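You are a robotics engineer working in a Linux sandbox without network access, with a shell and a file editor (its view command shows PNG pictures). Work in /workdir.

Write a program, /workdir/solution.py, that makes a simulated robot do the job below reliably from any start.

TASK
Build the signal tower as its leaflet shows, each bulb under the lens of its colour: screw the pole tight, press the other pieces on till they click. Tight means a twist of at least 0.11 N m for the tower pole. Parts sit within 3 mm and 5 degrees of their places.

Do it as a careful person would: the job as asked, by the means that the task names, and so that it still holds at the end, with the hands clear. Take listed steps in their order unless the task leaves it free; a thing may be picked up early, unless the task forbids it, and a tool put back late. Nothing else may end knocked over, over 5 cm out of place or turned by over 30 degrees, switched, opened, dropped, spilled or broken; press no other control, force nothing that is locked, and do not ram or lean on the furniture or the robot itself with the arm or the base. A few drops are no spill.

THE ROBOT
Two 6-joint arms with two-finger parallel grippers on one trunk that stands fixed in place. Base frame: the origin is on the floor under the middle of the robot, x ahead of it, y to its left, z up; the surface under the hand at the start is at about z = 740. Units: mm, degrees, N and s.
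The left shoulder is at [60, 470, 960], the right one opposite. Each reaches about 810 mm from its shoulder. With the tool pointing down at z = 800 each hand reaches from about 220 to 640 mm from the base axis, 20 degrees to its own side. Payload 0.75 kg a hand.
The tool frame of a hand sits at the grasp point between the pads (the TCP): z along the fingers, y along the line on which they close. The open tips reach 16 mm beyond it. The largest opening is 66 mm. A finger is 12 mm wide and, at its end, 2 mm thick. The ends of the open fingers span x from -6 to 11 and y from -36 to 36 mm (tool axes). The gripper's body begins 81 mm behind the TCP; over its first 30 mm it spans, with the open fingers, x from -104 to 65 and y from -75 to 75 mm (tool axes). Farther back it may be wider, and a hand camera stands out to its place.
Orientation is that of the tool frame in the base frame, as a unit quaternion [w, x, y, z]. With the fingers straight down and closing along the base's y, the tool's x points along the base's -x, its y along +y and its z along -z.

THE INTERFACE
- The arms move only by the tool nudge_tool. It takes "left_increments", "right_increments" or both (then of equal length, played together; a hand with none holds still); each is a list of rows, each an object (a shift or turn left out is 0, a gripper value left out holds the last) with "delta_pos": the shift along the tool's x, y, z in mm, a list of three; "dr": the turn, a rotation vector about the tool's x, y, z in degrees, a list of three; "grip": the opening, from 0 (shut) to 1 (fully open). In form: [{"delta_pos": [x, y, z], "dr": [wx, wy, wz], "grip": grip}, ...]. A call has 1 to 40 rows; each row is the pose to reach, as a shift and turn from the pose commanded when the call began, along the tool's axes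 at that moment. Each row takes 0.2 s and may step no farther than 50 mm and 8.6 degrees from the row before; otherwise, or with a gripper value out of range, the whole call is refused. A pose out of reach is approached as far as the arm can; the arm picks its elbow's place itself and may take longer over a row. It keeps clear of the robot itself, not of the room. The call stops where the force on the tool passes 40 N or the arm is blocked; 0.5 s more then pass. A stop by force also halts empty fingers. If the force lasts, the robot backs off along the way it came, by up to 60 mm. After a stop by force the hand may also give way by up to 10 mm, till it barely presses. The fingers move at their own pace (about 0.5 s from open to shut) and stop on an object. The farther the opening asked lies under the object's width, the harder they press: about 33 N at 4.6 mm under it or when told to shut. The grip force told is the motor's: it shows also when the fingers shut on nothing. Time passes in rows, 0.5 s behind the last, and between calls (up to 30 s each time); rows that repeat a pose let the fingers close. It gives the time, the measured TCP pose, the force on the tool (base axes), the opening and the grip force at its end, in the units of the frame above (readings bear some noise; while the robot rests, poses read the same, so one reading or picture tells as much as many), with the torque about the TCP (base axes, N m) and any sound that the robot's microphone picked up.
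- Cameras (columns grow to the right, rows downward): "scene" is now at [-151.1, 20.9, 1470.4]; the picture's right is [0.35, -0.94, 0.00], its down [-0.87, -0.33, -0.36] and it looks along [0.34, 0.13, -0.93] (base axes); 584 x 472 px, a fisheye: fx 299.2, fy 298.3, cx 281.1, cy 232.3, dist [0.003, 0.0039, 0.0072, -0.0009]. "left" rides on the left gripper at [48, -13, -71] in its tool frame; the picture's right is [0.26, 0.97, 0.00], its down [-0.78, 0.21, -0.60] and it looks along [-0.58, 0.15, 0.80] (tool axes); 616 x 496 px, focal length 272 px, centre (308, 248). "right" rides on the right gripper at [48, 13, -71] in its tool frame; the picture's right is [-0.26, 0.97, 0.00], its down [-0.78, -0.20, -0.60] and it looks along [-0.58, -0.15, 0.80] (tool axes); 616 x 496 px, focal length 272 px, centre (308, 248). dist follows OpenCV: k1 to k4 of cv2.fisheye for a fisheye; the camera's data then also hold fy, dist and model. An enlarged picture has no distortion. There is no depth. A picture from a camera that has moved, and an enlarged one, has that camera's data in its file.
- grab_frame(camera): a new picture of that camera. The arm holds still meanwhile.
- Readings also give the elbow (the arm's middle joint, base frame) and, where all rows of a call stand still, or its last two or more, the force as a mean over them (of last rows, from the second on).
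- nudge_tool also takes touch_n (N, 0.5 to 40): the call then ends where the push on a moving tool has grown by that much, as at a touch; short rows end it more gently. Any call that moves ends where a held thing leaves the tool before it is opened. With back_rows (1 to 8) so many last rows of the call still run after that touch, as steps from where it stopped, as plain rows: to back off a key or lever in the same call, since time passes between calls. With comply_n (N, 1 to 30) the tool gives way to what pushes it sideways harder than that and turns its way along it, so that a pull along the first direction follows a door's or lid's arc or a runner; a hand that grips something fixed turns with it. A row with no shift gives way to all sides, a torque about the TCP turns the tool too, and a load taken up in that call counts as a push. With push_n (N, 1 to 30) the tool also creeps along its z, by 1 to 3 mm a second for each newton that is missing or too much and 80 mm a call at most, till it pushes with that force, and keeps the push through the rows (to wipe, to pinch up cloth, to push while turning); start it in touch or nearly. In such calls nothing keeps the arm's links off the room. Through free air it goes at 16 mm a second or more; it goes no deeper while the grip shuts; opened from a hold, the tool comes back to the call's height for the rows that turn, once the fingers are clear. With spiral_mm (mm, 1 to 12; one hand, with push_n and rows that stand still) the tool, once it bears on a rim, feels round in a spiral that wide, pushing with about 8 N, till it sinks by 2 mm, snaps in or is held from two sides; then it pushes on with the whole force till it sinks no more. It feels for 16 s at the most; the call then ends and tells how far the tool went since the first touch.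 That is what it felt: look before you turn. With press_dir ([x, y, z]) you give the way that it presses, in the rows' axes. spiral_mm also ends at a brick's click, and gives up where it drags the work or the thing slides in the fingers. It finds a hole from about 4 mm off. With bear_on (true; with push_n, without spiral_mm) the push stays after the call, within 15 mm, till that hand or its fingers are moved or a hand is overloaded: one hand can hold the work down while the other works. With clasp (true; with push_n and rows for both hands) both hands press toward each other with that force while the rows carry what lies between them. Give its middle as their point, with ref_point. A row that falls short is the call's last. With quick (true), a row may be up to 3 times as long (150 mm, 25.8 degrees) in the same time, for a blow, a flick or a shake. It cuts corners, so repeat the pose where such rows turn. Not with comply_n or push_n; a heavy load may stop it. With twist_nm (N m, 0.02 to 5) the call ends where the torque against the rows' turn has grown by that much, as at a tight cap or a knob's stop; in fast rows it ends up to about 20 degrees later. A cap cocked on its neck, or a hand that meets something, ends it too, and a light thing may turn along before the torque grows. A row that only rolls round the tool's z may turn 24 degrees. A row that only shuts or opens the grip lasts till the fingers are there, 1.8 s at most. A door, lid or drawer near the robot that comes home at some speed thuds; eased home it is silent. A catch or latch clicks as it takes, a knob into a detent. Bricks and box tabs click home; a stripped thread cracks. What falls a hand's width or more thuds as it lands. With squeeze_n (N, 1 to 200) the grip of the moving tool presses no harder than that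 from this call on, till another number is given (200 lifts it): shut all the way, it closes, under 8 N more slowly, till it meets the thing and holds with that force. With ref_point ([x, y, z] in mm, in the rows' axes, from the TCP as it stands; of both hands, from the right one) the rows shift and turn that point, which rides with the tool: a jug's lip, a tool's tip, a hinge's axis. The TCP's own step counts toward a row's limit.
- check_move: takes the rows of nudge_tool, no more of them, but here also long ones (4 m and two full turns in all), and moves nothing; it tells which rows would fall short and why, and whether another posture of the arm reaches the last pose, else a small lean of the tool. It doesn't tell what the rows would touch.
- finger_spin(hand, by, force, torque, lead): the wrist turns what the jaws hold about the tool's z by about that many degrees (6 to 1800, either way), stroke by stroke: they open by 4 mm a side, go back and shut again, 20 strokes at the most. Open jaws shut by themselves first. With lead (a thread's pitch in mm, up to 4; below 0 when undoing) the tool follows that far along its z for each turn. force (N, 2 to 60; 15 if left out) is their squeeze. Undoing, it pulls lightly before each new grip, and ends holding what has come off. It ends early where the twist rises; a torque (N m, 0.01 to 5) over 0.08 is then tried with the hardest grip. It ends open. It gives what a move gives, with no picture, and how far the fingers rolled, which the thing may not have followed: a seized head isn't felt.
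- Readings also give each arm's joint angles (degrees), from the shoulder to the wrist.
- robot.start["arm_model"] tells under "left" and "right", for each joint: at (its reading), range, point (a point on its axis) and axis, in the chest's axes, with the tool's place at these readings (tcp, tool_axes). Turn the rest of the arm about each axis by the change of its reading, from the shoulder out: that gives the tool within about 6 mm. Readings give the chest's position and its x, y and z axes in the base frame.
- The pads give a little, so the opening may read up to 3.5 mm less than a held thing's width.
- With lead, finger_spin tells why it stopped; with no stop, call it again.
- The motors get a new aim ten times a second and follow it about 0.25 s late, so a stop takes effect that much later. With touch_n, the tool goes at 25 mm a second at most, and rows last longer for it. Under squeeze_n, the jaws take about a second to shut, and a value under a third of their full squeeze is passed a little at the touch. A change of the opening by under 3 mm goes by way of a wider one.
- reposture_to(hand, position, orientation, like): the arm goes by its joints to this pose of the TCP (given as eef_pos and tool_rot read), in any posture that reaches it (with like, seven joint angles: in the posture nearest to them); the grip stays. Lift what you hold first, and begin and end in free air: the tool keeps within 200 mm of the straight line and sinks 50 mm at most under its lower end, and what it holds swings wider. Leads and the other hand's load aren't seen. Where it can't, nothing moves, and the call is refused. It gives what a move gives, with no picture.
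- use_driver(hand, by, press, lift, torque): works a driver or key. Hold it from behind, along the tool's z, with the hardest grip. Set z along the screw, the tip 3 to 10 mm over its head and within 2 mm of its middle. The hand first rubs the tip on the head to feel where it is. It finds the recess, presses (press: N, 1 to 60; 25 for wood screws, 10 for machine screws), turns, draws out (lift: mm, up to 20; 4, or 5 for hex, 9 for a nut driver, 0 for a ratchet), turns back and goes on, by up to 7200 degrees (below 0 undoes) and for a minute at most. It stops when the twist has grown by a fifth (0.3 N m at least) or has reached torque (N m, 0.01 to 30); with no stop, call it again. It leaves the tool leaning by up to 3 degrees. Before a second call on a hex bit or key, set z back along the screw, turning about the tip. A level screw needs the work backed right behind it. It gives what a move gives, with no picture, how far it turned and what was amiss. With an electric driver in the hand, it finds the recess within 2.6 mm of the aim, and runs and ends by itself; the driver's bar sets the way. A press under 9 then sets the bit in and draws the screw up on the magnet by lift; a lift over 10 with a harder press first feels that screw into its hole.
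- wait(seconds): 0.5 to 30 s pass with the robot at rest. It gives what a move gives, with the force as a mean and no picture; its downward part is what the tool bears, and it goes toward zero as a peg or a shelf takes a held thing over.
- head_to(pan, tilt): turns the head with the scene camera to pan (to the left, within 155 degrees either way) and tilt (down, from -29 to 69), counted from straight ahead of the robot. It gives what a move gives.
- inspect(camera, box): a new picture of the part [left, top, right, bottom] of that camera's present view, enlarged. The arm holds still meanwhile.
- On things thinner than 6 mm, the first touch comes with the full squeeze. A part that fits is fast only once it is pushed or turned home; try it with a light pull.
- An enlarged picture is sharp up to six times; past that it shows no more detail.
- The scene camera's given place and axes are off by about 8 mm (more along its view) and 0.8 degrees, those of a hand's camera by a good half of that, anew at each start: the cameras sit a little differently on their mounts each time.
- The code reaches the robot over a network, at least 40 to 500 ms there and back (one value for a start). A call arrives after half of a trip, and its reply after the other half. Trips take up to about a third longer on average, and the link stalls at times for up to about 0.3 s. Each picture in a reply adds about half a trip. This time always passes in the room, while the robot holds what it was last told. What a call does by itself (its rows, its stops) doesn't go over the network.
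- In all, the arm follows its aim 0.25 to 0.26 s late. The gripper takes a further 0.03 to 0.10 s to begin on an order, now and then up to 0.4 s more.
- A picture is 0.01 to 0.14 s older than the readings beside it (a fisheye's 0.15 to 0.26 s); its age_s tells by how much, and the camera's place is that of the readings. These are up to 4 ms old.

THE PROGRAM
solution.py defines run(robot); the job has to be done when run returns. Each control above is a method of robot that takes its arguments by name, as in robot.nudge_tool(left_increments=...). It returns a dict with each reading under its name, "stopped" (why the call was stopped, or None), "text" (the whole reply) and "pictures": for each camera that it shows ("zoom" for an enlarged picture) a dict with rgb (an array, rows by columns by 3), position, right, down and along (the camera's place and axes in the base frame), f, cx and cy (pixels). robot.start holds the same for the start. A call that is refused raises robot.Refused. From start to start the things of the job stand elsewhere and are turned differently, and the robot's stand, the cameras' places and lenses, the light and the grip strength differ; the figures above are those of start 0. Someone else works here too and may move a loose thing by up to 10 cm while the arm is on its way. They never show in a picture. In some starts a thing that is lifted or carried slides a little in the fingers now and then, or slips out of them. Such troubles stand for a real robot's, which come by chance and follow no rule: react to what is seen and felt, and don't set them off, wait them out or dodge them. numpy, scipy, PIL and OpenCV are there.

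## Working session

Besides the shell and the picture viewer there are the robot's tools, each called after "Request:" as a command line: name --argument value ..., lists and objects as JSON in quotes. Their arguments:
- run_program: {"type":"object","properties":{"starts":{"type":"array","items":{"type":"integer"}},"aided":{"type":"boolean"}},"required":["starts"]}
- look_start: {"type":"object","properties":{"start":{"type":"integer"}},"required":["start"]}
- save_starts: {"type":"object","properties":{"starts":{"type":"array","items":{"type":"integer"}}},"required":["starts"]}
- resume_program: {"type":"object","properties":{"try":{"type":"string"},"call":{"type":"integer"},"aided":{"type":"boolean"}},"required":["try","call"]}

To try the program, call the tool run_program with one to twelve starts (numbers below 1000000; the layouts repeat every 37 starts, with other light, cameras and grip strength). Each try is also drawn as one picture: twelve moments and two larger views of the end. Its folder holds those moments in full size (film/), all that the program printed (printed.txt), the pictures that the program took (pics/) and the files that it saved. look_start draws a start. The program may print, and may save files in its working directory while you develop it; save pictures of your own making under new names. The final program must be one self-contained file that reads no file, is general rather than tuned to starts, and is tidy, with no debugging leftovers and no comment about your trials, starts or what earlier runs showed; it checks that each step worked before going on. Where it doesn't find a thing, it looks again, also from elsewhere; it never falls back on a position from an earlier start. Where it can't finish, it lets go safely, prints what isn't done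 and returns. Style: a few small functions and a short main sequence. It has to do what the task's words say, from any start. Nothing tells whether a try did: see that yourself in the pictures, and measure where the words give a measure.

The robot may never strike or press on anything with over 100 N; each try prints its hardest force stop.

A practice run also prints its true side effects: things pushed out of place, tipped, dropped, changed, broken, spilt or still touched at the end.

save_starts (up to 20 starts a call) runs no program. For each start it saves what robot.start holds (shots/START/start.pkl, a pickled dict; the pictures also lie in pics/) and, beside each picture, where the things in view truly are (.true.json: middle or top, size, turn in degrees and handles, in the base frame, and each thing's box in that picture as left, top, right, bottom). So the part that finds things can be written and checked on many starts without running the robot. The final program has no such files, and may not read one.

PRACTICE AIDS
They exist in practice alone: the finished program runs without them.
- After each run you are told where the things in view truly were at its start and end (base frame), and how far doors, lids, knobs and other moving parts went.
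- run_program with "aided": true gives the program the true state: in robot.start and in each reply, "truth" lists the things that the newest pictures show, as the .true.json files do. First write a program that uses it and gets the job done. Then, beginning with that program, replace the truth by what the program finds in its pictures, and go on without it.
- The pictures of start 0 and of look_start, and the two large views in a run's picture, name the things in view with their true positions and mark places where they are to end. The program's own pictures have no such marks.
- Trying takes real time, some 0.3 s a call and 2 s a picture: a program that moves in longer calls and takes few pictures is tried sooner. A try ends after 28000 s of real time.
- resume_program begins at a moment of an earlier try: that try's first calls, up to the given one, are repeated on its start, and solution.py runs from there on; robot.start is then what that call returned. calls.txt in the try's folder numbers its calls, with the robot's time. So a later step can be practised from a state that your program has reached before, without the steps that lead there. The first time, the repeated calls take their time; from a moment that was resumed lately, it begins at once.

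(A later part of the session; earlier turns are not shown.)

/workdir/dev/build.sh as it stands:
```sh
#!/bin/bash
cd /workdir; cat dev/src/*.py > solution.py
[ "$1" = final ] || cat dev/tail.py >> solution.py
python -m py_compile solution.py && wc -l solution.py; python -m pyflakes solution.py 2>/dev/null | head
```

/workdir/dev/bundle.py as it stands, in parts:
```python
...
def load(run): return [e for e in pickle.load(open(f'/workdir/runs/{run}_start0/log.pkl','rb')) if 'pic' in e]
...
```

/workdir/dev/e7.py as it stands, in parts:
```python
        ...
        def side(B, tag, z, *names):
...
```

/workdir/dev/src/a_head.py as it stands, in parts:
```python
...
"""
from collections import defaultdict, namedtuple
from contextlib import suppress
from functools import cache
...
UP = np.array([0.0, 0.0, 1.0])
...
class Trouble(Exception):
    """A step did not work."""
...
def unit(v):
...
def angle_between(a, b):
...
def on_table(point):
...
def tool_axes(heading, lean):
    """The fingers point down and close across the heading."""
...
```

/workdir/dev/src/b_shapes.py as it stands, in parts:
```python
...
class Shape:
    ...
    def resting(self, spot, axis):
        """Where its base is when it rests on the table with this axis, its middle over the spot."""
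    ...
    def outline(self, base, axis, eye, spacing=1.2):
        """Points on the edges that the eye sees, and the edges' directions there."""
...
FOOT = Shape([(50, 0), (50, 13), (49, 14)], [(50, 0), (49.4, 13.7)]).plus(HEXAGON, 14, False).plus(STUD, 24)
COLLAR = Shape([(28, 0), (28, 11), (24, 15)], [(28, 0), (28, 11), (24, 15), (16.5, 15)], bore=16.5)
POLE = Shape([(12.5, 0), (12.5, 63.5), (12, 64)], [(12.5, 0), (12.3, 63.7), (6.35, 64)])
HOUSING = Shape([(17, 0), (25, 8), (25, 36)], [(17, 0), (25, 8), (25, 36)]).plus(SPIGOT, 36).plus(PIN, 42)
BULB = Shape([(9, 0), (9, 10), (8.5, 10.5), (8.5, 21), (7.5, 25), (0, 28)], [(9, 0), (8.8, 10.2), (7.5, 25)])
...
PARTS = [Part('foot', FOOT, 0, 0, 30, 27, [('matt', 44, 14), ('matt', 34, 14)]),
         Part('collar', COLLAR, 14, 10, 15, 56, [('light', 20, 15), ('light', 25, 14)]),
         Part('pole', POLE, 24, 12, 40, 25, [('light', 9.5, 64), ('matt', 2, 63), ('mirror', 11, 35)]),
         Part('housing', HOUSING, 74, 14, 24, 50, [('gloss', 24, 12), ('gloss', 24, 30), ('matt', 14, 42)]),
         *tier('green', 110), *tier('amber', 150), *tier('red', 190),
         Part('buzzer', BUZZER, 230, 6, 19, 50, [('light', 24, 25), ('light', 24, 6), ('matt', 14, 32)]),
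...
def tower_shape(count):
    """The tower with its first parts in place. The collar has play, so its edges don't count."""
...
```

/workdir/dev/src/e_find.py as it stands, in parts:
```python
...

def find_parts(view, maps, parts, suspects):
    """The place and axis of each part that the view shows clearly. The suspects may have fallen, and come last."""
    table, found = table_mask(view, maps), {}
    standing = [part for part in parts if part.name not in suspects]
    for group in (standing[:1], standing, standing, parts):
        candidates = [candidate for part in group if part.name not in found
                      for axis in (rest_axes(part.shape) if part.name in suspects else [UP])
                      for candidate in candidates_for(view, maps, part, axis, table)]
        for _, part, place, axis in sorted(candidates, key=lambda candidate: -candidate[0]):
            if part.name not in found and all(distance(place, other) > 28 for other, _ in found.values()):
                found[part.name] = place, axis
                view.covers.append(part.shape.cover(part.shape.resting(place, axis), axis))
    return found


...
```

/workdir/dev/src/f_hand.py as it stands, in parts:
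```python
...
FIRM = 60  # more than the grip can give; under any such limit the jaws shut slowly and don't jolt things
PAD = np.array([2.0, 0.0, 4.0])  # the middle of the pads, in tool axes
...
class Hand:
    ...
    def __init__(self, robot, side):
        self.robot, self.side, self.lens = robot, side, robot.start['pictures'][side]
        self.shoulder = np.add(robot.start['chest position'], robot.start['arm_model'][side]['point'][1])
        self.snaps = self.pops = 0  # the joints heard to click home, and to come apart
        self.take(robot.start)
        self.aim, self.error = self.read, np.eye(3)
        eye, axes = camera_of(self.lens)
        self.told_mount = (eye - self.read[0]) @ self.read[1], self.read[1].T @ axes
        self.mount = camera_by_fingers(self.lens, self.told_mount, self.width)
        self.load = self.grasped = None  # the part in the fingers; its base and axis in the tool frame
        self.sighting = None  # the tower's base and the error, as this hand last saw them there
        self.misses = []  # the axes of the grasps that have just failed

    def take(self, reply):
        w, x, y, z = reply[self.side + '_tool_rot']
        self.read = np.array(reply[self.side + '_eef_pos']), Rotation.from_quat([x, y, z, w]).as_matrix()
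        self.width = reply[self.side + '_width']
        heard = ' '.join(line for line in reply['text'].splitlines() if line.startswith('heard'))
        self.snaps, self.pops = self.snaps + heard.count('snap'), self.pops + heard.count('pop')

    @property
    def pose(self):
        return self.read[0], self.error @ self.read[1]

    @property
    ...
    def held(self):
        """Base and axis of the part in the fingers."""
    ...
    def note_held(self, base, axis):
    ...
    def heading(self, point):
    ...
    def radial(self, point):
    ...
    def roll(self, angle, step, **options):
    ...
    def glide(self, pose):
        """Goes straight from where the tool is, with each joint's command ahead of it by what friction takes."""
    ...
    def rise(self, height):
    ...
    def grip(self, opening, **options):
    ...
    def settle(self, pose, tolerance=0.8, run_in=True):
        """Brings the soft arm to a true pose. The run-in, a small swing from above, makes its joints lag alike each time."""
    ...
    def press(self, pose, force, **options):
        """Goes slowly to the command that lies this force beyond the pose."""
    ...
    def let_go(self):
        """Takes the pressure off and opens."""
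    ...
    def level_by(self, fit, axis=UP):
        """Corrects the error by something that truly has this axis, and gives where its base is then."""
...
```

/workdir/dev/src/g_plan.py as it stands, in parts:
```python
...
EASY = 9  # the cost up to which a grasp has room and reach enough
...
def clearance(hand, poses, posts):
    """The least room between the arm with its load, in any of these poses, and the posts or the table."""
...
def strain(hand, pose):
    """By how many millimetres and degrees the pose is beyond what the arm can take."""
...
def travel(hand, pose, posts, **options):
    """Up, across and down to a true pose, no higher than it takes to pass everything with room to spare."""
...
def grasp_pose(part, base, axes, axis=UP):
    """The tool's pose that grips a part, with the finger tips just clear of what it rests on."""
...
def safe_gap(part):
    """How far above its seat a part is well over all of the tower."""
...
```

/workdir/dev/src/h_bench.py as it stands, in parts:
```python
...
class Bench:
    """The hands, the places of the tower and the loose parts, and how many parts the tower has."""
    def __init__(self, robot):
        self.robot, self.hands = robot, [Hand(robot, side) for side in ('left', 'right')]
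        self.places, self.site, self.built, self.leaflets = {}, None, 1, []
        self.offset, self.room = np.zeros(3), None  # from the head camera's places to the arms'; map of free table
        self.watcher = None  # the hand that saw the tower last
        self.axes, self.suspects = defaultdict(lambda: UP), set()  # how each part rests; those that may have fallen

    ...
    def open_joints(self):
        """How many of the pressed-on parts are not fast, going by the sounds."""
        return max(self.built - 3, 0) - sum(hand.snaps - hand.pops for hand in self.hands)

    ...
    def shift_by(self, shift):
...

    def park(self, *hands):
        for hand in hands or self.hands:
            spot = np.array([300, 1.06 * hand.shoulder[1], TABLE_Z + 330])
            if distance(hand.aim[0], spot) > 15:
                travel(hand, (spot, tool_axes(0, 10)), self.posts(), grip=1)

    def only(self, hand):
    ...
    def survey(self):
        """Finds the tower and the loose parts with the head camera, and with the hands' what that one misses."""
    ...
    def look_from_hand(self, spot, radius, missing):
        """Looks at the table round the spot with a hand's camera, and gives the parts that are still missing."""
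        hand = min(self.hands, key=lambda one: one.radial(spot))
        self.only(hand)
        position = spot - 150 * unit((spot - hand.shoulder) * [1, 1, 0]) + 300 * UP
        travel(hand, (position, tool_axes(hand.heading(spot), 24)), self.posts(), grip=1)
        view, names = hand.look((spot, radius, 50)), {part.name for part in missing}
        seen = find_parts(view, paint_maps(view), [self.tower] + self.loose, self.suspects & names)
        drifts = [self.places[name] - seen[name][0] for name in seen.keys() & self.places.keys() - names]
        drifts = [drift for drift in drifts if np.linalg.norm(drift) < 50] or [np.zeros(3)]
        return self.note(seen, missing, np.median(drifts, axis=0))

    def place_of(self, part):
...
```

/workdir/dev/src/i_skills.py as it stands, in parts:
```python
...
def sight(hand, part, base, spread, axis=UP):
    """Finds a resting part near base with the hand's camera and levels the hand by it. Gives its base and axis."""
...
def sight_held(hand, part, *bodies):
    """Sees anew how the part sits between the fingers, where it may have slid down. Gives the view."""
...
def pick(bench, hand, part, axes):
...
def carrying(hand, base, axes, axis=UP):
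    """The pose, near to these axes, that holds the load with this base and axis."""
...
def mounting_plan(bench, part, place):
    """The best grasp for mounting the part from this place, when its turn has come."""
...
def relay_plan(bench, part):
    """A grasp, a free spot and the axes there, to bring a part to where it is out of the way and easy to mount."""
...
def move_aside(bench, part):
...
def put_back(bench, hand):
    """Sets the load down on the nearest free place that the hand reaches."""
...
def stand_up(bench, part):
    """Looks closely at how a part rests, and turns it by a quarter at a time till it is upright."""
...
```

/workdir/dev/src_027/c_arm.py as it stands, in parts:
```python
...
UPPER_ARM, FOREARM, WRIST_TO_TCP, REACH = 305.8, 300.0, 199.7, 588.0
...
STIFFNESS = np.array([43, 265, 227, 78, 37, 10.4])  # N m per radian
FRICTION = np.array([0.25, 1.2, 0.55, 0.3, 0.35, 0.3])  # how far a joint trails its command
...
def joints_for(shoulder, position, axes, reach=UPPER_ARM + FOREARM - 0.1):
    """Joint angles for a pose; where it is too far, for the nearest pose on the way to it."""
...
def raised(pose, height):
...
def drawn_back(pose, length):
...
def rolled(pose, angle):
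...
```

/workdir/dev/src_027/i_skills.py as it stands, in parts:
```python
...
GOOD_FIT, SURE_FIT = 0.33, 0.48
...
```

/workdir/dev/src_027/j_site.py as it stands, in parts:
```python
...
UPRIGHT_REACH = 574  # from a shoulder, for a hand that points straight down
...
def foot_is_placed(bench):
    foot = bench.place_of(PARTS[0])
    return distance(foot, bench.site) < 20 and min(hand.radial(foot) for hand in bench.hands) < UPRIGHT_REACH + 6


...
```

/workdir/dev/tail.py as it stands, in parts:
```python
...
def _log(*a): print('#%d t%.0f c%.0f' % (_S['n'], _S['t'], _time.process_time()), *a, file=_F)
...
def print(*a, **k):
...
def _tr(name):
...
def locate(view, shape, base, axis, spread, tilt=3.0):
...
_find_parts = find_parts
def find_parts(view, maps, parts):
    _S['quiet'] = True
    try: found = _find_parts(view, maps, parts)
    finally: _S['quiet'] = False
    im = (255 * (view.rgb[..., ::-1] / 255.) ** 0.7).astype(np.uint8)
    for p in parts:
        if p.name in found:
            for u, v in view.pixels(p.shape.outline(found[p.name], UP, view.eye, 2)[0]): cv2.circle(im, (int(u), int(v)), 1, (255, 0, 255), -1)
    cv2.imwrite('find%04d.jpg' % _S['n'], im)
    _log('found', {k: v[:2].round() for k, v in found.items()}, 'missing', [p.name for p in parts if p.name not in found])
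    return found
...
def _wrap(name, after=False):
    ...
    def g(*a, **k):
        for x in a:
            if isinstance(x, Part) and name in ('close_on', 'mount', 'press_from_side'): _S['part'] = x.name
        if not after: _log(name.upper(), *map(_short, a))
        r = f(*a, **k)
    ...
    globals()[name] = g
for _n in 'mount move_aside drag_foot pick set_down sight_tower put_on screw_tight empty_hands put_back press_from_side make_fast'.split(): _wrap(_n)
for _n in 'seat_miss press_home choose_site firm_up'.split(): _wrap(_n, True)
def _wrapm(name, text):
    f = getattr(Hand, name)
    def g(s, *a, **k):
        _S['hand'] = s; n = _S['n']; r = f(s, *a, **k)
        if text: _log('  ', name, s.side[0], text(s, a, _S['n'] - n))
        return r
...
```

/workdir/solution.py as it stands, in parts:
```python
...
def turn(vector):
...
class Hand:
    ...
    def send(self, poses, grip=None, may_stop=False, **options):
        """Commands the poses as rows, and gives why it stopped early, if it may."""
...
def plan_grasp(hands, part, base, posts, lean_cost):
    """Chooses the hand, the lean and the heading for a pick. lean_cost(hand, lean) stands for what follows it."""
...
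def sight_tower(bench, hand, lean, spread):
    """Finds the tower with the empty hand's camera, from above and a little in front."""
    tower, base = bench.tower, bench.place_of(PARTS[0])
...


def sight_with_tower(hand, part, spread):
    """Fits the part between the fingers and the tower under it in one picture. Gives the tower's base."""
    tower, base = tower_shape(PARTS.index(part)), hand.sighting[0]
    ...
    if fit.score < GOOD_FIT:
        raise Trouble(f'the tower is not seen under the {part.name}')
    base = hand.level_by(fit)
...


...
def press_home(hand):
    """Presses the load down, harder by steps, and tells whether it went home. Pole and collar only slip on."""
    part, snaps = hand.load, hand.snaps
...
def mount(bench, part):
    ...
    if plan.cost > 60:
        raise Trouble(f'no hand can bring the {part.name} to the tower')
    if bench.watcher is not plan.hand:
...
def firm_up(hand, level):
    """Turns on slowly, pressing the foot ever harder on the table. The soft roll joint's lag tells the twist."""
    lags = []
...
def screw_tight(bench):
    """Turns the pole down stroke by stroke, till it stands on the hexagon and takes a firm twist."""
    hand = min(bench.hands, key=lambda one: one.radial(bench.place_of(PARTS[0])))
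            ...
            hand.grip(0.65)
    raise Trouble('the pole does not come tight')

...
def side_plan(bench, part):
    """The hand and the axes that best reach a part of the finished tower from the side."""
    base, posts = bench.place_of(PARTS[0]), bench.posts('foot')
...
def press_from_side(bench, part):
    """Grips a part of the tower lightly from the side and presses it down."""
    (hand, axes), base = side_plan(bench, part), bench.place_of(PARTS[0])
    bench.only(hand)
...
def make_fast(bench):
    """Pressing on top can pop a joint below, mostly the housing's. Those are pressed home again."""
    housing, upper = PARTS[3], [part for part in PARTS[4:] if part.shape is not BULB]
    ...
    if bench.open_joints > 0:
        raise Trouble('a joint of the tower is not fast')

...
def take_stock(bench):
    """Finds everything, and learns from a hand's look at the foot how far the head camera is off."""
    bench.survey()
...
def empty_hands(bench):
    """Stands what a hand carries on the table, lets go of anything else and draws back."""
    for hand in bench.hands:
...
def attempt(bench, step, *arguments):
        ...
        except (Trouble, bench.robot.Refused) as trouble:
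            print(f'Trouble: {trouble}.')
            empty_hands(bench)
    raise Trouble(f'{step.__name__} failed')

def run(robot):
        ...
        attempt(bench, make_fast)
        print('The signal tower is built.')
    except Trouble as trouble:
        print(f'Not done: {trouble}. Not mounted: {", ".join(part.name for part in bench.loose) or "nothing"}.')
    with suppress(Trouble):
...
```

```bash
cd /workdir; python - <<'EOF'
import re
def sub(path, old, new, count=1):
    s=open(path).read()
    assert s.count(old)>=1, (path, old)
    open(path,'w').write(s.replace(old,new) if count==0 else s.replace(old,new,count))
F='dev/src/f_hand.py'
sub(F,"        self.snaps = self.pops = 0  # the joints heard to click home, and to come apart\n",
      "        self.sounds = []  # a snap for each joint heard to click home, a pop for each that came apart\n")
sub(F,"""        heard = ' '.join(line for line in reply['text'].splitlines() if line.startswith('heard'))
        self.snaps, self.pops = self.snaps + heard.count('snap'), self.pops + heard.count('pop')
""","""        heard = ' '.join(line for line in reply['text'].splitlines() if line.startswith('heard'))
        self.sounds += re.findall('snap|pop', heard)

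    @property
    def snaps(self):
        return self.sounds.count('snap')
""")
sub('dev/src/a_head.py','"""\nfrom collections','"""\nimport re\nfrom collections')
H='dev/src/h_bench.py'
sub(H,"sum(hand.snaps - hand.pops for hand in self.hands)","sum(hand.snaps - hand.sounds.count('pop') for hand in self.hands)")
sub(H,"self.places, self.site, self.built, self.leaflets = {}, None, 1, []","self.places, self.site, self.built, self.leaflets = {}, np.zeros(3), 1, []")
sub(H,"""    def park(self, *hands):""","""    def nearest_hand(self, spot):
        return min(self.hands, key=lambda hand: hand.radial(spot))

    def park(self, *hands):""")
sub(H,"hand = min(self.hands, key=lambda one: one.radial(spot))","hand = self.nearest_hand(spot)")
sub('dev/src/j_site.py',"min(hand.radial(foot) for hand in bench.hands) < UPRIGHT_REACH + 6","bench.nearest_hand(foot).radial(foot) < UPRIGHT_REACH + 6")
EOF
cat > dev/src/k_mount.py <<'EOF'
# ---------------------------------------------------------------- putting a part on the tower

POLE_THREAD = 7.0  # how far the pole goes down on its thread


def sight_tower(bench, hand, lean, spread):
    """Finds the tower with the empty hand's camera, from above and a little in front."""
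    tower, base = bench.tower, bench.place_of(PARTS[0])
    if hand.sighting:
        hand.error = hand.sighting[1]
    position = base + (tower.shape.height + 45) * UP - (35 + lean) * unit((base - hand.shoulder) * [1, 1, 0])
    bench.only(hand)
    travel(hand, (position, tool_axes(hand.heading(base), min(lean, 24))), bench.posts(), grip=1)
    base = sight(hand, tower, base, spread)[0]
    hand.sighting, bench.watcher, bench.places['foot'] = (base, hand.error), hand, on_table(base)


def sight_with_tower(hand, part, spread):
    """Fits the part between the fingers and the tower under it in one picture. Gives the tower's base."""
    tower, base = tower_shape(PARTS.index(part)), hand.sighting[0]
    low = tower.height - 70 if tower.height > 140 else 0
    view = sight_held(hand, part, (base + (low - spread / 2) * UP, (28 if low else FOOT.radius) + spread, tower.height - low))
    fit = locate(view, tower, base, UP, spread, 1.0)
    if fit.score < GOOD_FIT:
        raise Trouble(f'the tower is not seen under the {part.name}')
    base = hand.level_by(fit)
    hand.sighting = base, hand.error
    return base


def line_up(hand, axes, snaps):
    """Steers the load till it is seen on the tower's axis, just over where the two meet, unless it is on already."""
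    part = hand.load
    for spread, gap in [(14, 12), (5, 3)] + [(3, 3)] * 4:
        entry = sight_with_tower(hand, part, spread) + (part.seat + part.entry + gap) * UP
        miss = entry - hand.held[0]
        caught = hand.snaps > snaps or (miss[2] > gap + 1.5 and np.linalg.norm(miss[:2]) < 3)
        if caught or (np.linalg.norm(miss * [1, 1, 0.3]) < 0.9 and angle_between(hand.held[1], UP) < 1.3):
            break
        hand.settle(carrying(hand, entry, axes), 0.8 if gap < 5 else 2)


def press_home(hand, snaps):
    """Presses the load down, harder by steps, and tells whether it went home. Pole and collar only slip on."""
    part, seat = hand.load, hand.sighting[0][2] + hand.load.seat + POLE_THREAD * (hand.load.shape is POLE)
    seated = raised(hand.aim, seat - hand.held[0][2])
    for force in (0, 3, 7, 12, 18, 24)[:5 if part.shape is BULB else 6]:
        stopped = hand.snaps == snaps and hand.press(seated, force, may_stop=True)
        gap = hand.held[0][2] - seat
        if hand.snaps > snaps or (part.shape in (POLE, COLLAR) and gap < 2.5):
            return True
        if stopped or (force >= 12 and gap > min(part.entry - 2.5, 6)):
            break
    hand.press(seated, 0, may_stop=True)
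    return hand.snaps > snaps


def seat_load(hand, axes):
    """Lines the load up and presses it home; where it doesn't go, it is lifted and lined up anew."""
    snaps = hand.snaps
    for _ in range(4):
        line_up(hand, axes, snaps)
        if press_home(hand, snaps):
            return hand.let_go()
        hand.rise(25)
    raise Trouble(f'the {hand.load.name} does not go on')


def press_fast(hand, most):
    """Grips the part between the open fingers lightly and presses it down ever harder, till it clicks or slides."""
    snaps = hand.snaps
    hand.grip(0, squeeze_n=10)
    rest = hand.read
    for force in range(3, most + 1, 3):
        if hand.snaps == snaps and rest[0][2] - hand.read[0][2] < 4:
            hand.press(rest, force, may_stop=True)
    hand.let_go()


def put_on(bench, hand, lean):
    """Carries the load over the tower and seats it. A pop after its click may be its own, so it is pressed again."""
    part, (base, hand.error), heard = hand.load, hand.sighting, len(hand.sounds)
    axes = tool_axes(hand.heading(base), lean)
    travel(hand, carrying(hand, base + (part.seat + safe_gap(part)) * UP, axes), bench.posts(part.name))
    seat_load(hand, axes)
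    for _ in range(3):
        if hand.sounds[heard:][-1:] == ['pop']:
            heard = len(hand.sounds)
            press_fast(hand, 12)


def mount(bench, part):
    bench.site = bench.place_of(PARTS[0])
    plan = mounting_plan(bench, part, bench.place_of(part))
    if plan.cost > EASY and relay_plan(bench, part)[0] < plan.cost - 4:
        move_aside(bench, part)
        plan = mounting_plan(bench, part, bench.place_of(part))
    if plan.cost > 60:
        raise Trouble(f'no hand can bring the {part.name} to the tower')
    if bench.watcher is not plan.hand:
        sight_tower(bench, plan.hand, plan.lean, 30)
    pick(bench, plan.hand, part, plan.axes)
    put_on(bench, plan.hand, plan.lean)
    bench.built += 1
    plan.hand.rise(60)


# ---------------------------------------------------------------- screwing the pole tight and centring the collar

STROKE = -150, 120  # the wrist's roll from and to
TIGHT = 0.14  # N m: the 0.11 asked for and some to spare
CENTRED = 1.7


def seat_miss(hand, part, height=0.0):
    """How far the part is seen off its place on the tower, by the hand that is open round or over it."""
    hand.note_held(hand.sighting[0] + (part.seat + height) * UP, UP)
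    base = sight_with_tower(hand, part, 8)
    return hand.held[0] - base - part.seat * UP


def reach_round(hand, part, gaps, height=0.0):
    """Lowers the open fingers by steps round a part of the tower, and gives how far it is seen off its place."""
    for gap in gaps:
        base = hand.sighting[0]
        pose = grasp_pose(part, base + (part.seat + height) * UP, tool_axes(hand.heading(base), 0))
        hand.settle(raised(pose, gap), np.interp(gap, (0, 10, 35), (0.8, 1.5, 2)))
        miss = seat_miss(hand, part, height)
        height = miss[2]
    return miss


def roll_of(hand):
    return joints_for(hand.shoulder, *hand.aim)[5]


def roll_lag(hand):
    return roll_of(hand) - joints_for(hand.shoulder, *hand.read)[5]


def firm_up(hand, level):
    """Turns on slowly, pressing the foot ever harder on the table. The soft roll joint's lag tells the twist."""
    lags = []
    for force in (8, 13, 18):
        hand.press(rolled(level, roll_of(hand)), force)
        hand.roll(10, 3)
        lags.append(roll_lag(hand))
    hand.press(rolled(level, roll_of(hand)), 0)
    hand.grip(1)
    hand.roll(8, 3)
    idle = roll_lag(hand)
    hand.aim = rolled(hand.aim, FRICTION[5] - idle)  # a stop leaves the command a little off the pose that is read
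    return STIFFNESS[5] * np.radians(max(lags) - idle)


def screw_tight(bench):
    """Turns the pole down stroke by stroke, till it stands on the hexagon and takes a firm twist."""
    pole, hand = PARTS[2], bench.nearest_hand(bench.place_of(PARTS[0]))
    sight_tower(bench, hand, 0, 20)
    height = reach_round(hand, pole, (35, 10, 0), POLE_THREAD / 2)[2]
    rest = rolled(hand.aim, -roll_of(hand))
    for stroke in range(12):
        level = raised(rest, -min(stroke, height))
        hand.roll(STROKE[0] - roll_of(hand), 23)
        hand.grip(0, squeeze_n=FIRM)
        hand.press(rolled(level, STROKE[0]), 10)
        if hand.roll(STROKE[1] - STROKE[0], 15, twist_nm=0.14, may_stop=True) or stroke > height:
            twist = firm_up(hand, level)
            hand.roll(-roll_of(hand), 23)
            if twist > TIGHT and seat_miss(hand, pole)[2] < 1.5:
                return hand.rise(60)
        else:
            hand.press(rolled(level, roll_of(hand)), 0)
            hand.grip(0.65)
    raise Trouble('the pole does not come tight')


def centre_collar(bench):
    """The collar has play, and screwing shakes it. It is lifted and set down anew till it is seen centred."""
    collar, hand = PARTS[1], bench.nearest_hand(bench.place_of(PARTS[0]))
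    sight_tower(bench, hand, 0, 20)
    miss = reach_round(hand, collar, (65, 35))
    for limit in np.linspace(CENTRED, 2.5, 5):
        if np.linalg.norm(miss) < limit:
            return hand.rise(100)
        reach_round(hand, collar, (10, 0))
        hand.grip(0, squeeze_n=FIRM)
        hand.load = collar
        try:
            hand.rise(20)
            seat_load(hand, tool_axes(hand.heading(hand.sighting[0]), 0))
        finally:
            hand.let_go()
        miss = seat_miss(hand, collar)
    raise Trouble('the collar is not centred')


# ---------------------------------------------------------------- pressing a joint home again

SIDE_LEAN, SIDE_START = 78, 85


def side_pose(part, base, axes):
    return base + (part.seat + min(18, part.shape.height / 2)) * UP - axes @ PAD, axes


def side_plan(bench, part):
    """The hand and the axes that best reach a part of the finished tower from the side."""
    base, posts = bench.place_of(PARTS[0]), bench.posts('foot')

    def cost(plan):
        pose = side_pose(part, base, plan[1])
        path = [pose] + [raised(drawn_back(pose, SIDE_START), height) for height in (0, 100)]
        bend, wrist = joints_for(plan[0].shoulder, *pose)[4], drawn_back(path[1], WRIST_TO_TCP)[0]
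        return sum(strain(plan[0], step) for step in path) + max(0, 30 - clearance(plan[0], path, posts)) \
            + 0.05 * abs(bend - 70) + 0.02 * max(0, 230 - wrist[0]) \
            + 4 * sum(np.allclose(plan[1], other, atol=0.3) for other in plan[0].misses)

    return min(((hand, tool_axes(hand.heading(base) + offset, SIDE_LEAN))
                for hand in bench.hands for offset in range(-120, 121, 10)), key=cost)


def press_from_side(bench, part):
    """Grips a part of the tower lightly from the side and presses it down."""
    (hand, axes), base, snaps = side_plan(bench, part), bench.place_of(PARTS[0]), bench.open_joints
    bench.only(hand)
    hand.misses.append(axes)
    travel(hand, drawn_back(side_pose(part, base, axes), SIDE_START), bench.posts(), grip=1)
    for spread, gap, tolerance in ((40, 55, 3), (10, 35, 2), (6, 18, 2), (5, 0, 1.5), (4, 0, 1)):
        base = sight(hand, bench.tower, base, spread)[0]
        hand.settle(drawn_back(side_pose(part, base, axes), gap), tolerance, run_in=False)
    press_fast(hand, 15)
    hand.glide(drawn_back(hand.read, SIDE_START))
    if part.shape is not HOUSING or bench.open_joints < snaps:
        hand.misses.clear()


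EOF
sed -i 's/(hand, axes), base, snaps = side_plan(bench, part), bench.place_of(PARTS\[0\]), bench.open_joints/(hand, axes), base, open_joints = side_plan(bench, part), bench.place_of(PARTS[0]), bench.open_joints/; s/bench.open_joints < snaps:/bench.open_joints < open_joints:/' dev/src/k_mount.py
cat > dev/src/z_main.py <<'EOF'
# ---------------------------------------------------------------- the job

def take_stock(bench):
    """Finds everything, and learns from a hand's look at the foot how far the head camera is off."""
    bench.survey()
    foot = bench.place_of(PARTS[0])
    sight_tower(bench, bench.nearest_hand(foot), 24, 45)
    bench.shift_by(np.clip(bench.places['foot'] - foot, -20, 20))


def empty_hands(bench):
    """Stands what a hand carries on the table, lets go of anything else and draws back."""
    for hand in bench.hands:
        if hand.load and hand.width > 5:
            hand.rise(50)
            with suppress(Trouble, bench.robot.Refused):
                put_back(bench, hand)
        hand.let_go()
        hand.glide(drawn_back(hand.read, 50))


def recover(bench):
    """Looks at everything anew, and stands up what has fallen."""
    bench.watcher = None
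    bench.survey()
    for part in bench.loose:
        if part.name in bench.suspects & bench.places.keys():
            stand_up(bench, part)


def attempt(bench, step, *arguments):
    """Does a step. After a trouble it empties the hands, recovers and tries again."""
    for tries in range(6):
        try:
            if tries:
                recover(bench)
            return step(bench, *arguments)
        except (Trouble, bench.robot.Refused) as trouble:
            print(f'Trouble: {trouble}.')
            empty_hands(bench)
    raise Trouble(f'{step.__name__} failed')


def make_fast(bench):
    """Pressing on top can pop a joint below, mostly the housing's. Those are pressed home again."""
    housing, upper = PARTS[3], [part for part in PARTS[4:] if part.shape is not BULB]
    for part in [housing, *upper, housing, housing]:
        if bench.open_joints > 0:
            attempt(bench, press_from_side, part)
    if bench.open_joints > 0:
        raise Trouble('a joint of the tower is not fast')


def run(robot):
    bench = Bench(robot)
    try:
        for step in (take_stock, place_foot, clear_site):
            attempt(bench, step)
        for part in PARTS[1:]:
            attempt(bench, mount, part)
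            for step in (screw_tight, centre_collar) if part.shape is POLE else ():
                attempt(bench, step)
        make_fast(bench)
        print('The signal tower is built.')
    except Trouble as trouble:
        print(f'Not done: {trouble}. Not mounted: {", ".join(part.name for part in bench.loose) or "nothing"}.')
    with suppress(Trouble):
        bench.park()
EOF
python - <<'EOF'
def sub(path, old, new):
    s=open(path).read()
    assert s.count(old)==1, (path, old)
    open(path,'w').write(s.replace(old,new))
T='/workdir/dev/tail.py'
sub(T,"def find_parts(view, maps, parts):","def find_parts(view, maps, parts, suspects):")
sub(T,"_find_parts(view, maps, parts)","_find_parts(view, maps, parts, suspects)")
sub(T,"p.shape.outline(found[p.name], UP, view.eye, 2)","p.shape.outline(p.shape.resting(*found[p.name]), found[p.name][1], view.eye, 2)")
sub(T,"{k: v[:2].round() for k, v in found.items()}, 'missing', [p.name for p in parts if p.name not in found])",
 "' '.join('%s(%d %d%s)' % (k, *v[0][:2], '' if v[1][2] > 0.999 else ' t%d h%d' % (angle_between(v[1], UP), np.degrees(np.arctan2(v[1][1], v[1][0])))) for k, v in found.items()), 'missing', [p.name for p in parts if p.name not in found], 'suspects', [(n, _tr(n)) for n in suspects if n in [p.name for p in parts]])")
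sub(T,"press_from_side make_fast'","press_from_side make_fast centre_collar press_fast stand_up recover'")
sub(T,"for _n in 'seat_miss press_home choose_site firm_up'.split(): _wrap(_n, True)","""for _n in 'seat_miss press_home choose_site firm_up'.split(): _wrap(_n, True)
_turning_plan = turning_plan
def turning_plan(bench, part):
    hand, axes, (spot, end, axis) = r = _turning_plan(bench, part)
    _log('TURNING', part.name, hand.side, 'from', bench.places[part.name], bench.axes[part.name], 'z', axes[:, 2], 'to', spot, 'z', end[:, 2], 'axis', axis)
    return r""")
sub(T,"if isinstance(x, Part) and name in ('close_on', 'mount', 'press_from_side')","if isinstance(x, Part) and name in ('pick', 'mount', 'press_from_side', 'stand_up', 'seat_miss')")
EOF
dev/build.sh
```

```text
1640 solution.py
```

```bash
cd /workdir; python - <<'EOF'
def sub(path, old, new):
    s=open(path).read()
    assert s.count(old)==1, (path, old)
    open(path,'w').write(s.replace(old,new))
K='/workdir/dev/src/k_mount.py'
sub(K,"(hand, axes), base, open_joints = side_plan(bench, part), bench.place_of(PARTS[0]), bench.open_joints","(hand, axes), base = side_plan(bench, part), bench.place_of(PARTS[0])")
sub(K,"""    if part.shape is not HOUSING or bench.open_joints < open_joints:
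        hand.misses.clear()
""","""    hand.misses.clear()
""")
sub('/workdir/dev/src/z_main.py',"[housing, *upper, housing, housing]","[housing, housing, *upper, housing]")
EOF
cat > dev/drop_exp.py <<'EOF'

def _run(robot):
    rng = np.random.default_rng(int(abs(robot.start['left_eef_pos'][0] * 1000 + robot.start['right_eef_pos'][1] * 10)))
    bench = Bench(robot)
    attempt(bench, take_stock)
    bench.site = bench.places['foot']
    kinds = [PARTS[i] for i in (rng.choice([4, 6, 8]), rng.choice([5, 7, 9]), 3, 2, 10, 11, 1)]
    for part in [kinds[i] for i in rng.permutation(7)[:5]]:
        try:
            place, posts = bench.place_of(part), bench.posts(part.name)
            plan = plan_grasp(bench.hands, part, place, posts, lambda hand, lean: 0.15 * abs(lean - 16))
            hand = plan.hand
            pick(bench, hand, part, plan.axes)
            hand.rise(rng.uniform(30, 130))
            way = unit((np.array([420, 0, 0]) - hand.aim[0]) * [1, 1, 0])
            spin = turn(rng.normal(0, 3, 3))
            hand.send([(hand.aim[0] + way * 14 * (k + 1), np.linalg.matrix_power(spin, k + 1) @ hand.aim[1]) for k in range(2)], grip=1, may_stop=True)
            hand.load = None
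            robot.wait(seconds=2)
            _log('DROPPED', part.name, 'from', hand.read[0])
            empty_hands(bench)
            for k in range(3):
                try:
                    recover(bench)
                    bench.place_of(part)
                    break
                except (Trouble, robot.Refused) as trouble:
                    print('Trouble', trouble)
                    empty_hands(bench)
            bench.survey()
            _log('RESULT', part.name, k, _tr(part.name), bench.places.get(part.name), bench.suspects)
        except (Trouble, robot.Refused) as trouble:
            print('Outer trouble', trouble)
            empty_hands(bench)
    bench.park()
EOF
dev/build.sh; cat dev/drop_exp.py >> solution.py; python -m py_compile solution.py
```

```text
1639 solution.py
```

Request:
run_program --starts '[0,1,2,3,4,5,6,7,8,9]' --aided true

```text
start 0: the program ran to its end; ended at 475 s after 153 calls; force stops 0; side effects: none; picture: runs/028_start0/film.png
truly, at the start (base frame, mm): foot collar middle [464.0, -174.0, 747.0], turned -175.0 degrees; tower pole middle [478.0, -255.0, 772.0], turned 47.0 degrees; terminal housing middle [476.0, 74.0, 765.0], turned -47.0 degrees; green bulb middle [308.0, -198.0, 754.0], turned -117.0 degrees; green lens middle [299.0, 83.0, 767.0], turned -170.0 degrees; amber bulb middle [359.0, 260.0, 754.0], turned -138.0 degrees; amber lens middle [279.0, -32.0, 767.0], turned 15.0 degrees; red bulb middle [381.0, 139.0, 754.0], turned -112.0 degrees; red lens middle [289.0, -313.0, 767.0], turned 15.0 degrees; tower buzzer middle [433.0, -333.0, 756.0], turned 148.0 degrees; top cover middle [296.0, 224.0, 748.0], turned -97.0 degrees; tower foot middle [430.0, -75.0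, 758.0], turned -90.0 degrees; clamp plate middle [680.0, 355.0, 744.0], turned 0.0 degrees; signal tower leaflet middle [690.0, -135.0, 873.0], turned -91.0 degrees
truly, at the end (base frame, mm): foot collar middle [372.0, -176.0, 747.0], turned -179.0 degrees; tower pole middle [480.0, -255.0, 772.0], turned 45.0 degrees; terminal housing middle [427.0, 108.0, 765.0], turned -63.0 degrees; green lens middle [299.0, 83.0, 767.0], turned -170.0 degrees; amber bulb middle [359.0, 260.0, 754.0], turned -138.0 degrees; amber lens middle [279.0, -32.0, 767.0], turned 15.0 degrees; red bulb middle [382.0, 139.0, 754.0], turned -112.0 degrees; red lens middle [289.0, -313.0, 767.0], turned 15.0 degrees; tower buzzer middle [433.0, -333.0, 756.0], turned 148.0 degrees; top cover middle [305.0, 216.0, 748.0], turned -96.0 degrees
Outer trouble the collar is not where it was

start 1: the program ran to its end; ended at 2615 s after 742 calls; force stops 0; side effects: none; picture: runs/028_start1/film.png
truly, at the start (base frame, mm): foot collar middle [609.0, 142.0, 747.0], turned -144.0 degrees; tower pole middle [420.0, -120.0, 772.0], turned 143.0 degrees; terminal housing middle [486.0, -58.0, 765.0], turned 0.0 degrees; green bulb middle [468.0, -127.0, 754.0], turned 24.0 degrees; green lens middle [521.0, 353.0, 767.0], turned 15.0 degrees; amber bulb middle [707.0, 211.0, 754.0], turned -66.0 degrees; amber lens middle [556.0, -160.0, 767.0], turned 137.0 degrees; red bulb middle [480.0, 150.0, 754.0], turned 82.0 degrees; red lens middle [466.0, -206.0, 767.0], turned -107.0 degrees; tower buzzer middle [681.0, -219.0, 756.0], turned 98.0 degrees; top cover middle [426.0, 26.0, 748.0], turned -132.0 degrees; tower foot middle [580.0, 25.0, 758.0],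 turned -90.0 degrees
truly, at the end (base frame, mm): foot collar middle [588.0, 152.0, 747.0], turned -144.0 degrees; tower pole middle [420.0, -120.0, 772.0], turned 143.0 degrees; terminal housing middle [411.0, 47.0, 764.0], turned 67.0 degrees; green bulb middle [468.0, -127.0, 754.0], turned 24.0 degrees; green lens middle [521.0, 353.0, 767.0], turned 15.0 degrees; amber bulb middle [707.0, 211.0, 754.0], turned -66.0 degrees; amber lens middle [516.0, -176.0, 765.0], turned -147.0 degrees; red bulb middle [480.0, 150.0, 754.0], turned 81.0 degrees; red lens middle [446.0, -220.0, 767.0], turned -105.0 degrees; tower buzzer middle [677.0, -215.0, 756.0], turned 107.0 degrees; top cover middle [389.0, 83.0, 748.0], turned -133.0 degrees
Trouble there is no way to stand the buzzer up
Trouble there is no way to stand the buzzer up
Trouble there is no way to stand the buzzer up
Trouble there is no way to stand the buzzer up
Trouble there is no way to stand the buzzer up
Trouble there is no way to stand the buzzer up
Trouble the amber lens does not stay upright
Trouble the amber lens does not stay upright
Trouble the amber lens is not in the fingers as it should be
Trouble the housing is not where it was
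Trouble the housing is not where it was
Trouble the housing is not where it was
Trouble the housing is not where it was
Trouble the housing is not where it was
Trouble the housing is not where it was

start 2: the program ran to its end; ended at 1037 s after 314 calls; force stops 0; side effects: none; picture: runs/028_start2/film.png
truly, at the start (base frame, mm): foot collar middle [344.0, 198.0, 747.0], turned 39.0 degrees; tower pole middle [507.0, 282.0, 772.0], turned 157.0 degrees; terminal housing middle [361.0, -94.0, 765.0], turned -73.0 degrees; green bulb middle [270.0, -126.0, 754.0], turned -99.0 degrees; green lens middle [584.0, 342.0, 767.0], turned -154.0 degrees; amber bulb middle [292.0, 70.0, 754.0], turned -62.0 degrees; amber lens middle [537.0, -131.0, 767.0], turned 162.0 degrees; red bulb middle [298.0, 314.0, 754.0], turned -68.0 degrees; red lens middle [548.0, 142.0, 767.0], turned -120.0 degrees; tower buzzer middle [513.0, -33.0, 756.0], turned 98.0 degrees; top cover middle [327.0, 1.0, 748.0], turned 110.0 degrees; tower foot middle [430.0, 75.0, 758.0], turned -90.0 degrees; signal tower leaflet middle [729.0, 66.0, 873.0], turned -92.0 degrees
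truly, at the end (base frame, mm): foot collar middle [344.0, 198.0, 747.0], turned 39.0 degrees; tower pole middle [507.0, 282.0, 772.0], turned 157.0 degrees; terminal housing middle [361.0, -147.0, 765.0], turned -32.0 degrees; green bulb middle [274.0, -126.0, 754.0], turned -103.0 degrees; green lens middle [583.0, 337.0, 767.0], turned -154.0 degrees; amber lens middle [537.0, -131.0, 767.0], turned 162.0 degrees; red bulb middle [298.0, 314.0, 754.0], turned -68.0 degrees; red lens middle [548.0, 142.0, 767.0], turned -120.0 degrees; tower buzzer middle [514.0, 36.0, 756.0], turned 139.0 degrees; top cover middle [327.0, 3.0, 748.0], turned 109.0 degrees
Trouble the housing is not where it was
Trouble the housing is not where it was
Trouble there is no way to stand the green lens up
Trouble there is no way to stand the green lens up
Outer trouble row 1 steps farther than a row can; nothing moved

start 3: the program ran to its end; ended at 889 s after 268 calls; force stops 0; side effects: none; picture: runs/028_start3/film.png
truly, at the start (base frame, mm): foot collar middle [337.0, 239.0, 747.0], turned 10.0 degrees; tower pole middle [632.0, -292.0, 772.0], turned 143.0 degrees; terminal housing middle [343.0, -112.0, 765.0], turned 69.0 degrees; green bulb middle [354.0, -20.0, 754.0], turned 78.0 degrees; green lens middle [375.0, 99.0, 767.0], turned -177.0 degrees; amber bulb middle [555.0, 29.0, 754.0], turned 85.0 degrees; amber lens middle [494.0, -209.0, 767.0], turned -97.0 degrees; red bulb middle [484.0, 200.0, 754.0], turned 90.0 degrees; red lens middle [317.0, -308.0, 767.0], turned 100.0 degrees; tower buzzer middle [393.0, -212.0, 756.0], turned -3.0 degrees; top cover middle [551.0, 104.0, 748.0], turned -25.0 degrees; tower foot middle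 [480.0, -75.0, 758.0], turned -90.0 degrees; signal tower leaflet middle [728.0, 36.0, 873.0], turned -95.0 degrees
truly, at the end (base frame, mm): foot collar middle [337.0, 239.0, 747.0], turned 10.0 degrees; tower pole middle [563.0, -315.0, 772.0], turned -169.0 degrees; terminal housing middle [339.0, -103.0, 765.0], turned 68.0 degrees; green bulb middle [354.0, -18.0, 754.0], turned 78.0 degrees; green lens middle [375.0, 99.0, 767.0], turned -177.0 degrees; amber bulb middle [555.0, 29.0, 754.0], turned 85.0 degrees; amber lens middle [492.0, -210.0, 767.0], turned -97.0 degrees; red bulb middle [484.0, 200.0, 754.0], turned 90.0 degrees; red lens middle [317.0, -308.0, 767.0], turned 100.0 degrees; tower buzzer middle [348.0, -153.0, 756.0], turned -7.0 degrees; top cover middle [540.0, 104.0, 748.0], turned -26.0 degrees

start 4: the program ran to its end; ended at 548 s after 180 calls; force stops 0; side effects: none; picture: runs/028_start4/film.png
truly, at the start (base frame, mm): foot collar middle [503.0, -190.0, 747.0], turned 139.0 degrees; tower pole middle [465.0, -266.0, 772.0], turned 171.0 degrees; terminal housing middle [310.0, 13.0, 765.0], turned 134.0 degrees; green bulb middle [345.0, -59.0, 754.0], turned -90.0 degrees; green lens middle [480.0, 89.0, 767.0], turned -146.0 degrees; amber bulb middle [300.0, -230.0, 754.0], turned -78.0 degrees; amber lens middle [301.0, -296.0, 767.0], turned 101.0 degrees; red bulb middle [468.0, 155.0, 754.0], turned -175.0 degrees; red lens middle [403.0, -194.0, 767.0], turned 180.0 degrees; tower buzzer middle [302.0, -139.0, 756.0], turned -91.0 degrees; top cover middle [338.0, 143.0, 748.0], turned -36.0 degrees; tower foot middle [430.0, -75.0, 758.0], turned -90.0 degrees; signal tower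 leaflet middle [712.0, -121.0, 873.0], turned -91.0 degrees
truly, at the end (base frame, mm): foot collar middle [501.0, -191.0, 747.0], turned 140.0 degrees; tower pole middle [461.0, -263.0, 772.0], turned 172.0 degrees; terminal housing middle [310.0, 13.0, 765.0], turned 134.0 degrees; green bulb middle [345.0, -59.0, 754.0], turned -90.0 degrees; green lens middle [477.0, 84.0, 767.0], turned -147.0 degrees; amber bulb middle [300.0, -230.0, 754.0], turned -78.0 degrees; amber lens middle [301.0, -296.0, 767.0], turned 101.0 degrees; red bulb middle [468.0, 155.0, 754.0], turned -175.0 degrees; red lens middle [403.0, -194.0, 767.0], turned 180.0 degrees; tower buzzer middle [301.0, -136.0, 756.0], turned -91.0 degrees; top cover middle [335.0, 135.0, 748.0], turned -39.0 degrees; hose coupling middle [530.0, 465.0, 752.0], turned -90.0 degrees

start 5: the program ran to its end; ended at 1183 s after 358 calls; force stops 0; side effects: none; picture: runs/028_start5/film.png
truly, at the start (base frame, mm): foot collar middle [355.0, 354.0, 747.0], turned -114.0 degrees; tower pole middle [385.0, -47.0, 772.0], turned 31.0 degrees; terminal housing middle [495.0, 270.0, 765.0], turned 134.0 degrees; green bulb middle [353.0, -156.0, 754.0], turned -176.0 degrees; green lens middle [298.0, 148.0, 767.0], turned 58.0 degrees; amber bulb middle [422.0, 183.0, 754.0], turned 139.0 degrees; amber lens middle [451.0, -208.0, 767.0], turned -142.0 degrees; red bulb middle [399.0, 104.0, 754.0], turned 98.0 degrees; red lens middle [330.0, 46.0, 767.0], turned -133.0 degrees; tower buzzer middle [455.0, -124.0, 756.0], turned 158.0 degrees; top cover middle [520.0, 160.0, 748.0], turned -76.0 degrees; tower foot middle [480.0, 25.0, 758.0], turned -90.0 degrees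; signal tower leaflet middle [762.0, 24.0, 873.0], turned -96.0 degrees
truly, at the end (base frame, mm): foot collar middle [363.0, 359.0, 747.0], turned -113.0 degrees; tower pole middle [385.0, -47.0, 772.0], turned 31.0 degrees; terminal housing middle [495.0, 270.0, 765.0], turned 134.0 degrees; green bulb middle [353.0, -156.0, 754.0], turned -176.0 degrees; green lens middle [305.0, 151.0, 767.0], turned 59.0 degrees; amber bulb middle [422.0, 183.0, 754.0], turned 139.0 degrees; amber lens middle [451.0, -208.0, 767.0], turned -142.0 degrees; red bulb middle [401.0, 109.0, 754.0], turned 98.0 degrees; red lens middle [330.0, 46.0, 767.0], turned -133.0 degrees; tower buzzer middle [328.0, -80.0, 756.0], turned -101.0 degrees; top cover middle [521.0, 169.0, 748.0], turned -71.0 degrees; hose coupling middle [580.0, 565.0, 752.0], turned -90.0 degrees
Trouble the green lens is not where it was
Trouble the green lens is not where it was
Trouble the buzzer does not stay upright

start 6: the program ran to its end; ended at 1106 s after 321 calls; force stops 1, the hardest at 40 N; side effects: none; picture: runs/028_start6/film.png
truly, at the start (base frame, mm): foot collar middle [521.0, 233.0, 747.0], turned 180.0 degrees; tower pole middle [305.0, -329.0, 772.0], turned 142.0 degrees; terminal housing middle [278.0, 57.0, 765.0], turned 50.0 degrees; green bulb middle [300.0, -50.0, 754.0], turned 66.0 degrees; green lens middle [343.0, 180.0, 767.0], turned -49.0 degrees; amber bulb middle [511.0, 146.0, 754.0], turned -70.0 degrees; amber lens middle [403.0, -257.0, 767.0], turned -103.0 degrees; red bulb middle [345.0, 105.0, 754.0], turned -161.0 degrees; red lens middle [493.0, -195.0, 767.0], turned -13.0 degrees; tower buzzer middle [538.0, 41.0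, 756.0], turned 150.0 degrees; top cover middle [442.0, 38.0, 748.0], turned 2.0 degrees; tower foot middle [430.0, -75.0, 758.0], turned -90.0 degrees
truly, at the end (base frame, mm): foot collar middle [521.0, 233.0, 747.0], turned 180.0 degrees; tower pole middle [311.0, -328.0, 772.0], turned 144.0 degrees; terminal housing middle [278.0, 57.0, 765.0], turned 50.0 degrees; green bulb middle [300.0, -50.0, 754.0], turned 66.0 degrees; green lens middle [347.0, 180.0, 767.0], turned -48.0 degrees; amber bulb middle [511.0, 146.0, 754.0], turned -70.0 degrees; amber lens middle [403.0, -257.0, 767.0], turned -103.0 degrees; red bulb middle [429.0, 82.0, 754.0], turned 36.0 degrees; red lens middle [493.0, -195.0, 767.0], turned -13.0 degrees; tower buzzer middle [538.0, 40.0, 756.0], turned 152.0 degrees; top cover middle [391.0, -23.0, 756.0], turned 13.0 degrees
Trouble the green lens is not where it was
Trouble the green lens is not where it was
Trouble the green lens is not where it was
Trouble the green lens is not where it was
Trouble the green lens is not where it was
Trouble the green lens is not where it was
Outer trouble row 1 steps farther than a row can; nothing moved

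start 7: the program ran to its end; ended at 1190 s after 291 calls; force stops 0; side effects: none; picture: runs/028_start7/film.png
truly, at the start (base frame, mm): foot collar middle [413.0, 232.0, 747.0], turned 159.0 degrees; tower pole middle [432.0, -126.0, 772.0], turned 144.0 degrees; terminal housing middle [327.0, 325.0, 765.0], turned 161.0 degrees; green bulb middle [329.0, -180.0, 754.0], turned -43.0 degrees; green lens middle [530.0, 131.0, 767.0], turned 128.0 degrees; amber bulb middle [330.0, 407.0, 754.0], turned 109.0 degrees; amber lens middle [506.0, 283.0, 767.0], turned 150.0 degrees; red bulb middle [287.0, 384.0, 754.0], turned 1.0 degrees; red lens middle [281.0, -96.0, 767.0], turned 43.0 degrees; tower buzzer middle [397.0, -25.0, 756.0], turned -137.0 degrees; top cover middle [290.0, 154.0, 748.0], turned -64.0 degrees; tower foot middle [430.0, 75.0, 758.0], turned -90.0 degrees; signal tower leaflet middle [702.0, 157.0, 873.0], turned -97.0 degrees; hose coupling middle [530.0, 615.0, 752.0], turned -90.0 degrees; clamp plate middle [680.0, 505.0, 744.0], turned 0.0 degrees
truly, at the end (base frame, mm): foot collar middle [411.0, 237.0, 747.0], turned 159.0 degrees; tower pole middle [432.0, -126.0, 772.0], turned 144.0 degrees; terminal housing middle [485.0, 481.0, 765.0], turned -99.0 degrees; green bulb middle [329.0, -180.0, 754.0], turned -43.0 degrees; green lens middle [530.0, 131.0, 767.0], turned 128.0 degrees; amber bulb middle [330.0, 407.0, 754.0], turned 109.0 degrees; amber lens middle [506.0, 283.0, 767.0], turned 150.0 degrees; red bulb middle [287.0, 384.0, 754.0], turned 1.0 degrees; red lens middle [281.0, -97.0, 767.0], turned 44.0 degrees; tower buzzer middle [388.0, 4.0, 756.0], turned -179.0 degrees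; top cover middle [296.0, 153.0, 748.0], turned -64.0 degrees; hose coupling middle [530.0, 615.0, 752.0], turned -90.0 degrees
Trouble the red lens is not where it was
Trouble the red lens is not where it was
Trouble the red lens is not where it was
Trouble the housing is not where it was
Trouble the housing is not where it was
Trouble the housing is not where it was
Trouble the housing is not where it was
Trouble the housing is not where it was
Trouble the housing is not where it was

start 8: the program ran to its end; ended at 895 s after 287 calls; force stops 0; side effects: none; picture: runs/028_start8/film.png
truly, at the start (base frame, mm): foot collar middle [376.0, -42.0, 747.0], turned -27.0 degrees; tower pole middle [610.0, -221.0, 772.0], turned -47.0 degrees; terminal housing middle [526.0, 147.0, 765.0], turned -152.0 degrees; green bulb middle [317.0, -329.0, 754.0], turned 35.0 degrees; green lens middle [444.0, 59.0, 767.0], turned -8.0 degrees; amber bulb middle [278.0, -113.0, 754.0], turned 77.0 degrees; amber lens middle [333.0, -229.0, 767.0], turned 13.0 degrees; red bulb middle [532.0, 3.0, 754.0], turned -59.0 degrees; red lens middle [571.0, -294.0, 767.0], turned -98.0 degrees; tower buzzer middle [445.0, -283.0, 756.0], turned -161.0 degrees; top cover middle [441.0, 255.0, 748.0], turned 46.0 degrees; tower foot middle [480.0, -125.0, 758.0], turned -90.0 degrees
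truly, at the end (base frame, mm): foot collar middle [381.0, -46.0, 747.0], turned -27.0 degrees; tower pole middle [611.0, -222.0, 772.0], turned -49.0 degrees; terminal housing middle [526.0, 147.0, 765.0], turned -152.0 degrees; green bulb middle [315.0, -149.0, 754.0], turned 124.0 degrees; green lens middle [444.0, 59.0, 767.0], turned -8.0 degrees; amber bulb middle [278.0, -113.0, 754.0], turned 77.0 degrees; amber lens middle [333.0, -228.0, 767.0], turned 13.0 degrees; red lens middle [570.0, -294.0, 767.0], turned -98.0 degrees; tower buzzer middle [445.0, -283.0, 756.0], turned -161.0 degrees; top cover middle [438.0, 250.0, 748.0], turned 45.0 degrees
Trouble there is no way to stand the red lens up
Trouble there is no way to stand the red lens up
Trouble there is no way to stand the red lens up
Outer trouble row 1 steps farther than a row can; nothing moved
Trouble there is no way to stand the red lens up
Trouble there is no way to stand the red lens up
Trouble there is no way to stand the red lens up

start 9: the program ran to its end; ended at 568 s after 181 calls; force stops 0; side effects: none; picture: runs/028_start9/film.png
truly, at the start (base frame, mm): foot collar middle [515.0, 281.0, 747.0], turned -160.0 degrees; tower pole middle [433.0, 15.0, 772.0], turned -120.0 degrees; terminal housing middle [408.0, 141.0, 765.0], turned -171.0 degrees; green bulb middle [482.0, -183.0, 754.0], turned -10.0 degrees; green lens middle [341.0, 210.0, 767.0], turned -92.0 degrees; amber bulb middle [438.0, -46.0, 754.0], turned -166.0 degrees; amber lens middle [552.0, -232.0, 767.0], turned 83.0 degrees; red bulb middle [358.0, 70.0, 754.0], turned -177.0 degrees; red lens middle [391.0, -270.0, 767.0], turned 175.0 degrees; tower buzzer middle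 [514.0, 106.0, 756.0], turned 70.0 degrees; top cover middle [600.0, 104.0, 748.0], turned -148.0 degrees; tower foot middle [530.0, -75.0, 758.0], turned -90.0 degrees
truly, at the end (base frame, mm): foot collar middle [529.0, 242.0, 747.0], turned -162.0 degrees; tower pole middle [433.0, 15.0, 772.0], turned -120.0 degrees; terminal housing middle [388.0, 159.0, 765.0], turned -171.0 degrees; green bulb middle [482.0, -183.0, 754.0], turned -10.0 degrees; green lens middle [341.0, 210.0, 767.0], turned -92.0 degrees; amber bulb middle [438.0, -47.0, 754.0], turned -166.0 degrees; amber lens middle [552.0, -232.0, 767.0], turned 83.0 degrees; red bulb middle [358.0, 70.0, 754.0], turned -177.0 degrees; red lens middle [391.0, -270.0, 767.0], turned 175.0 degrees; tower buzzer middle [513.0, 106.0, 756.0], turned 70.0 degrees; top cover middle [598.0, 104.0, 748.0], turned -148.0 degrees
```

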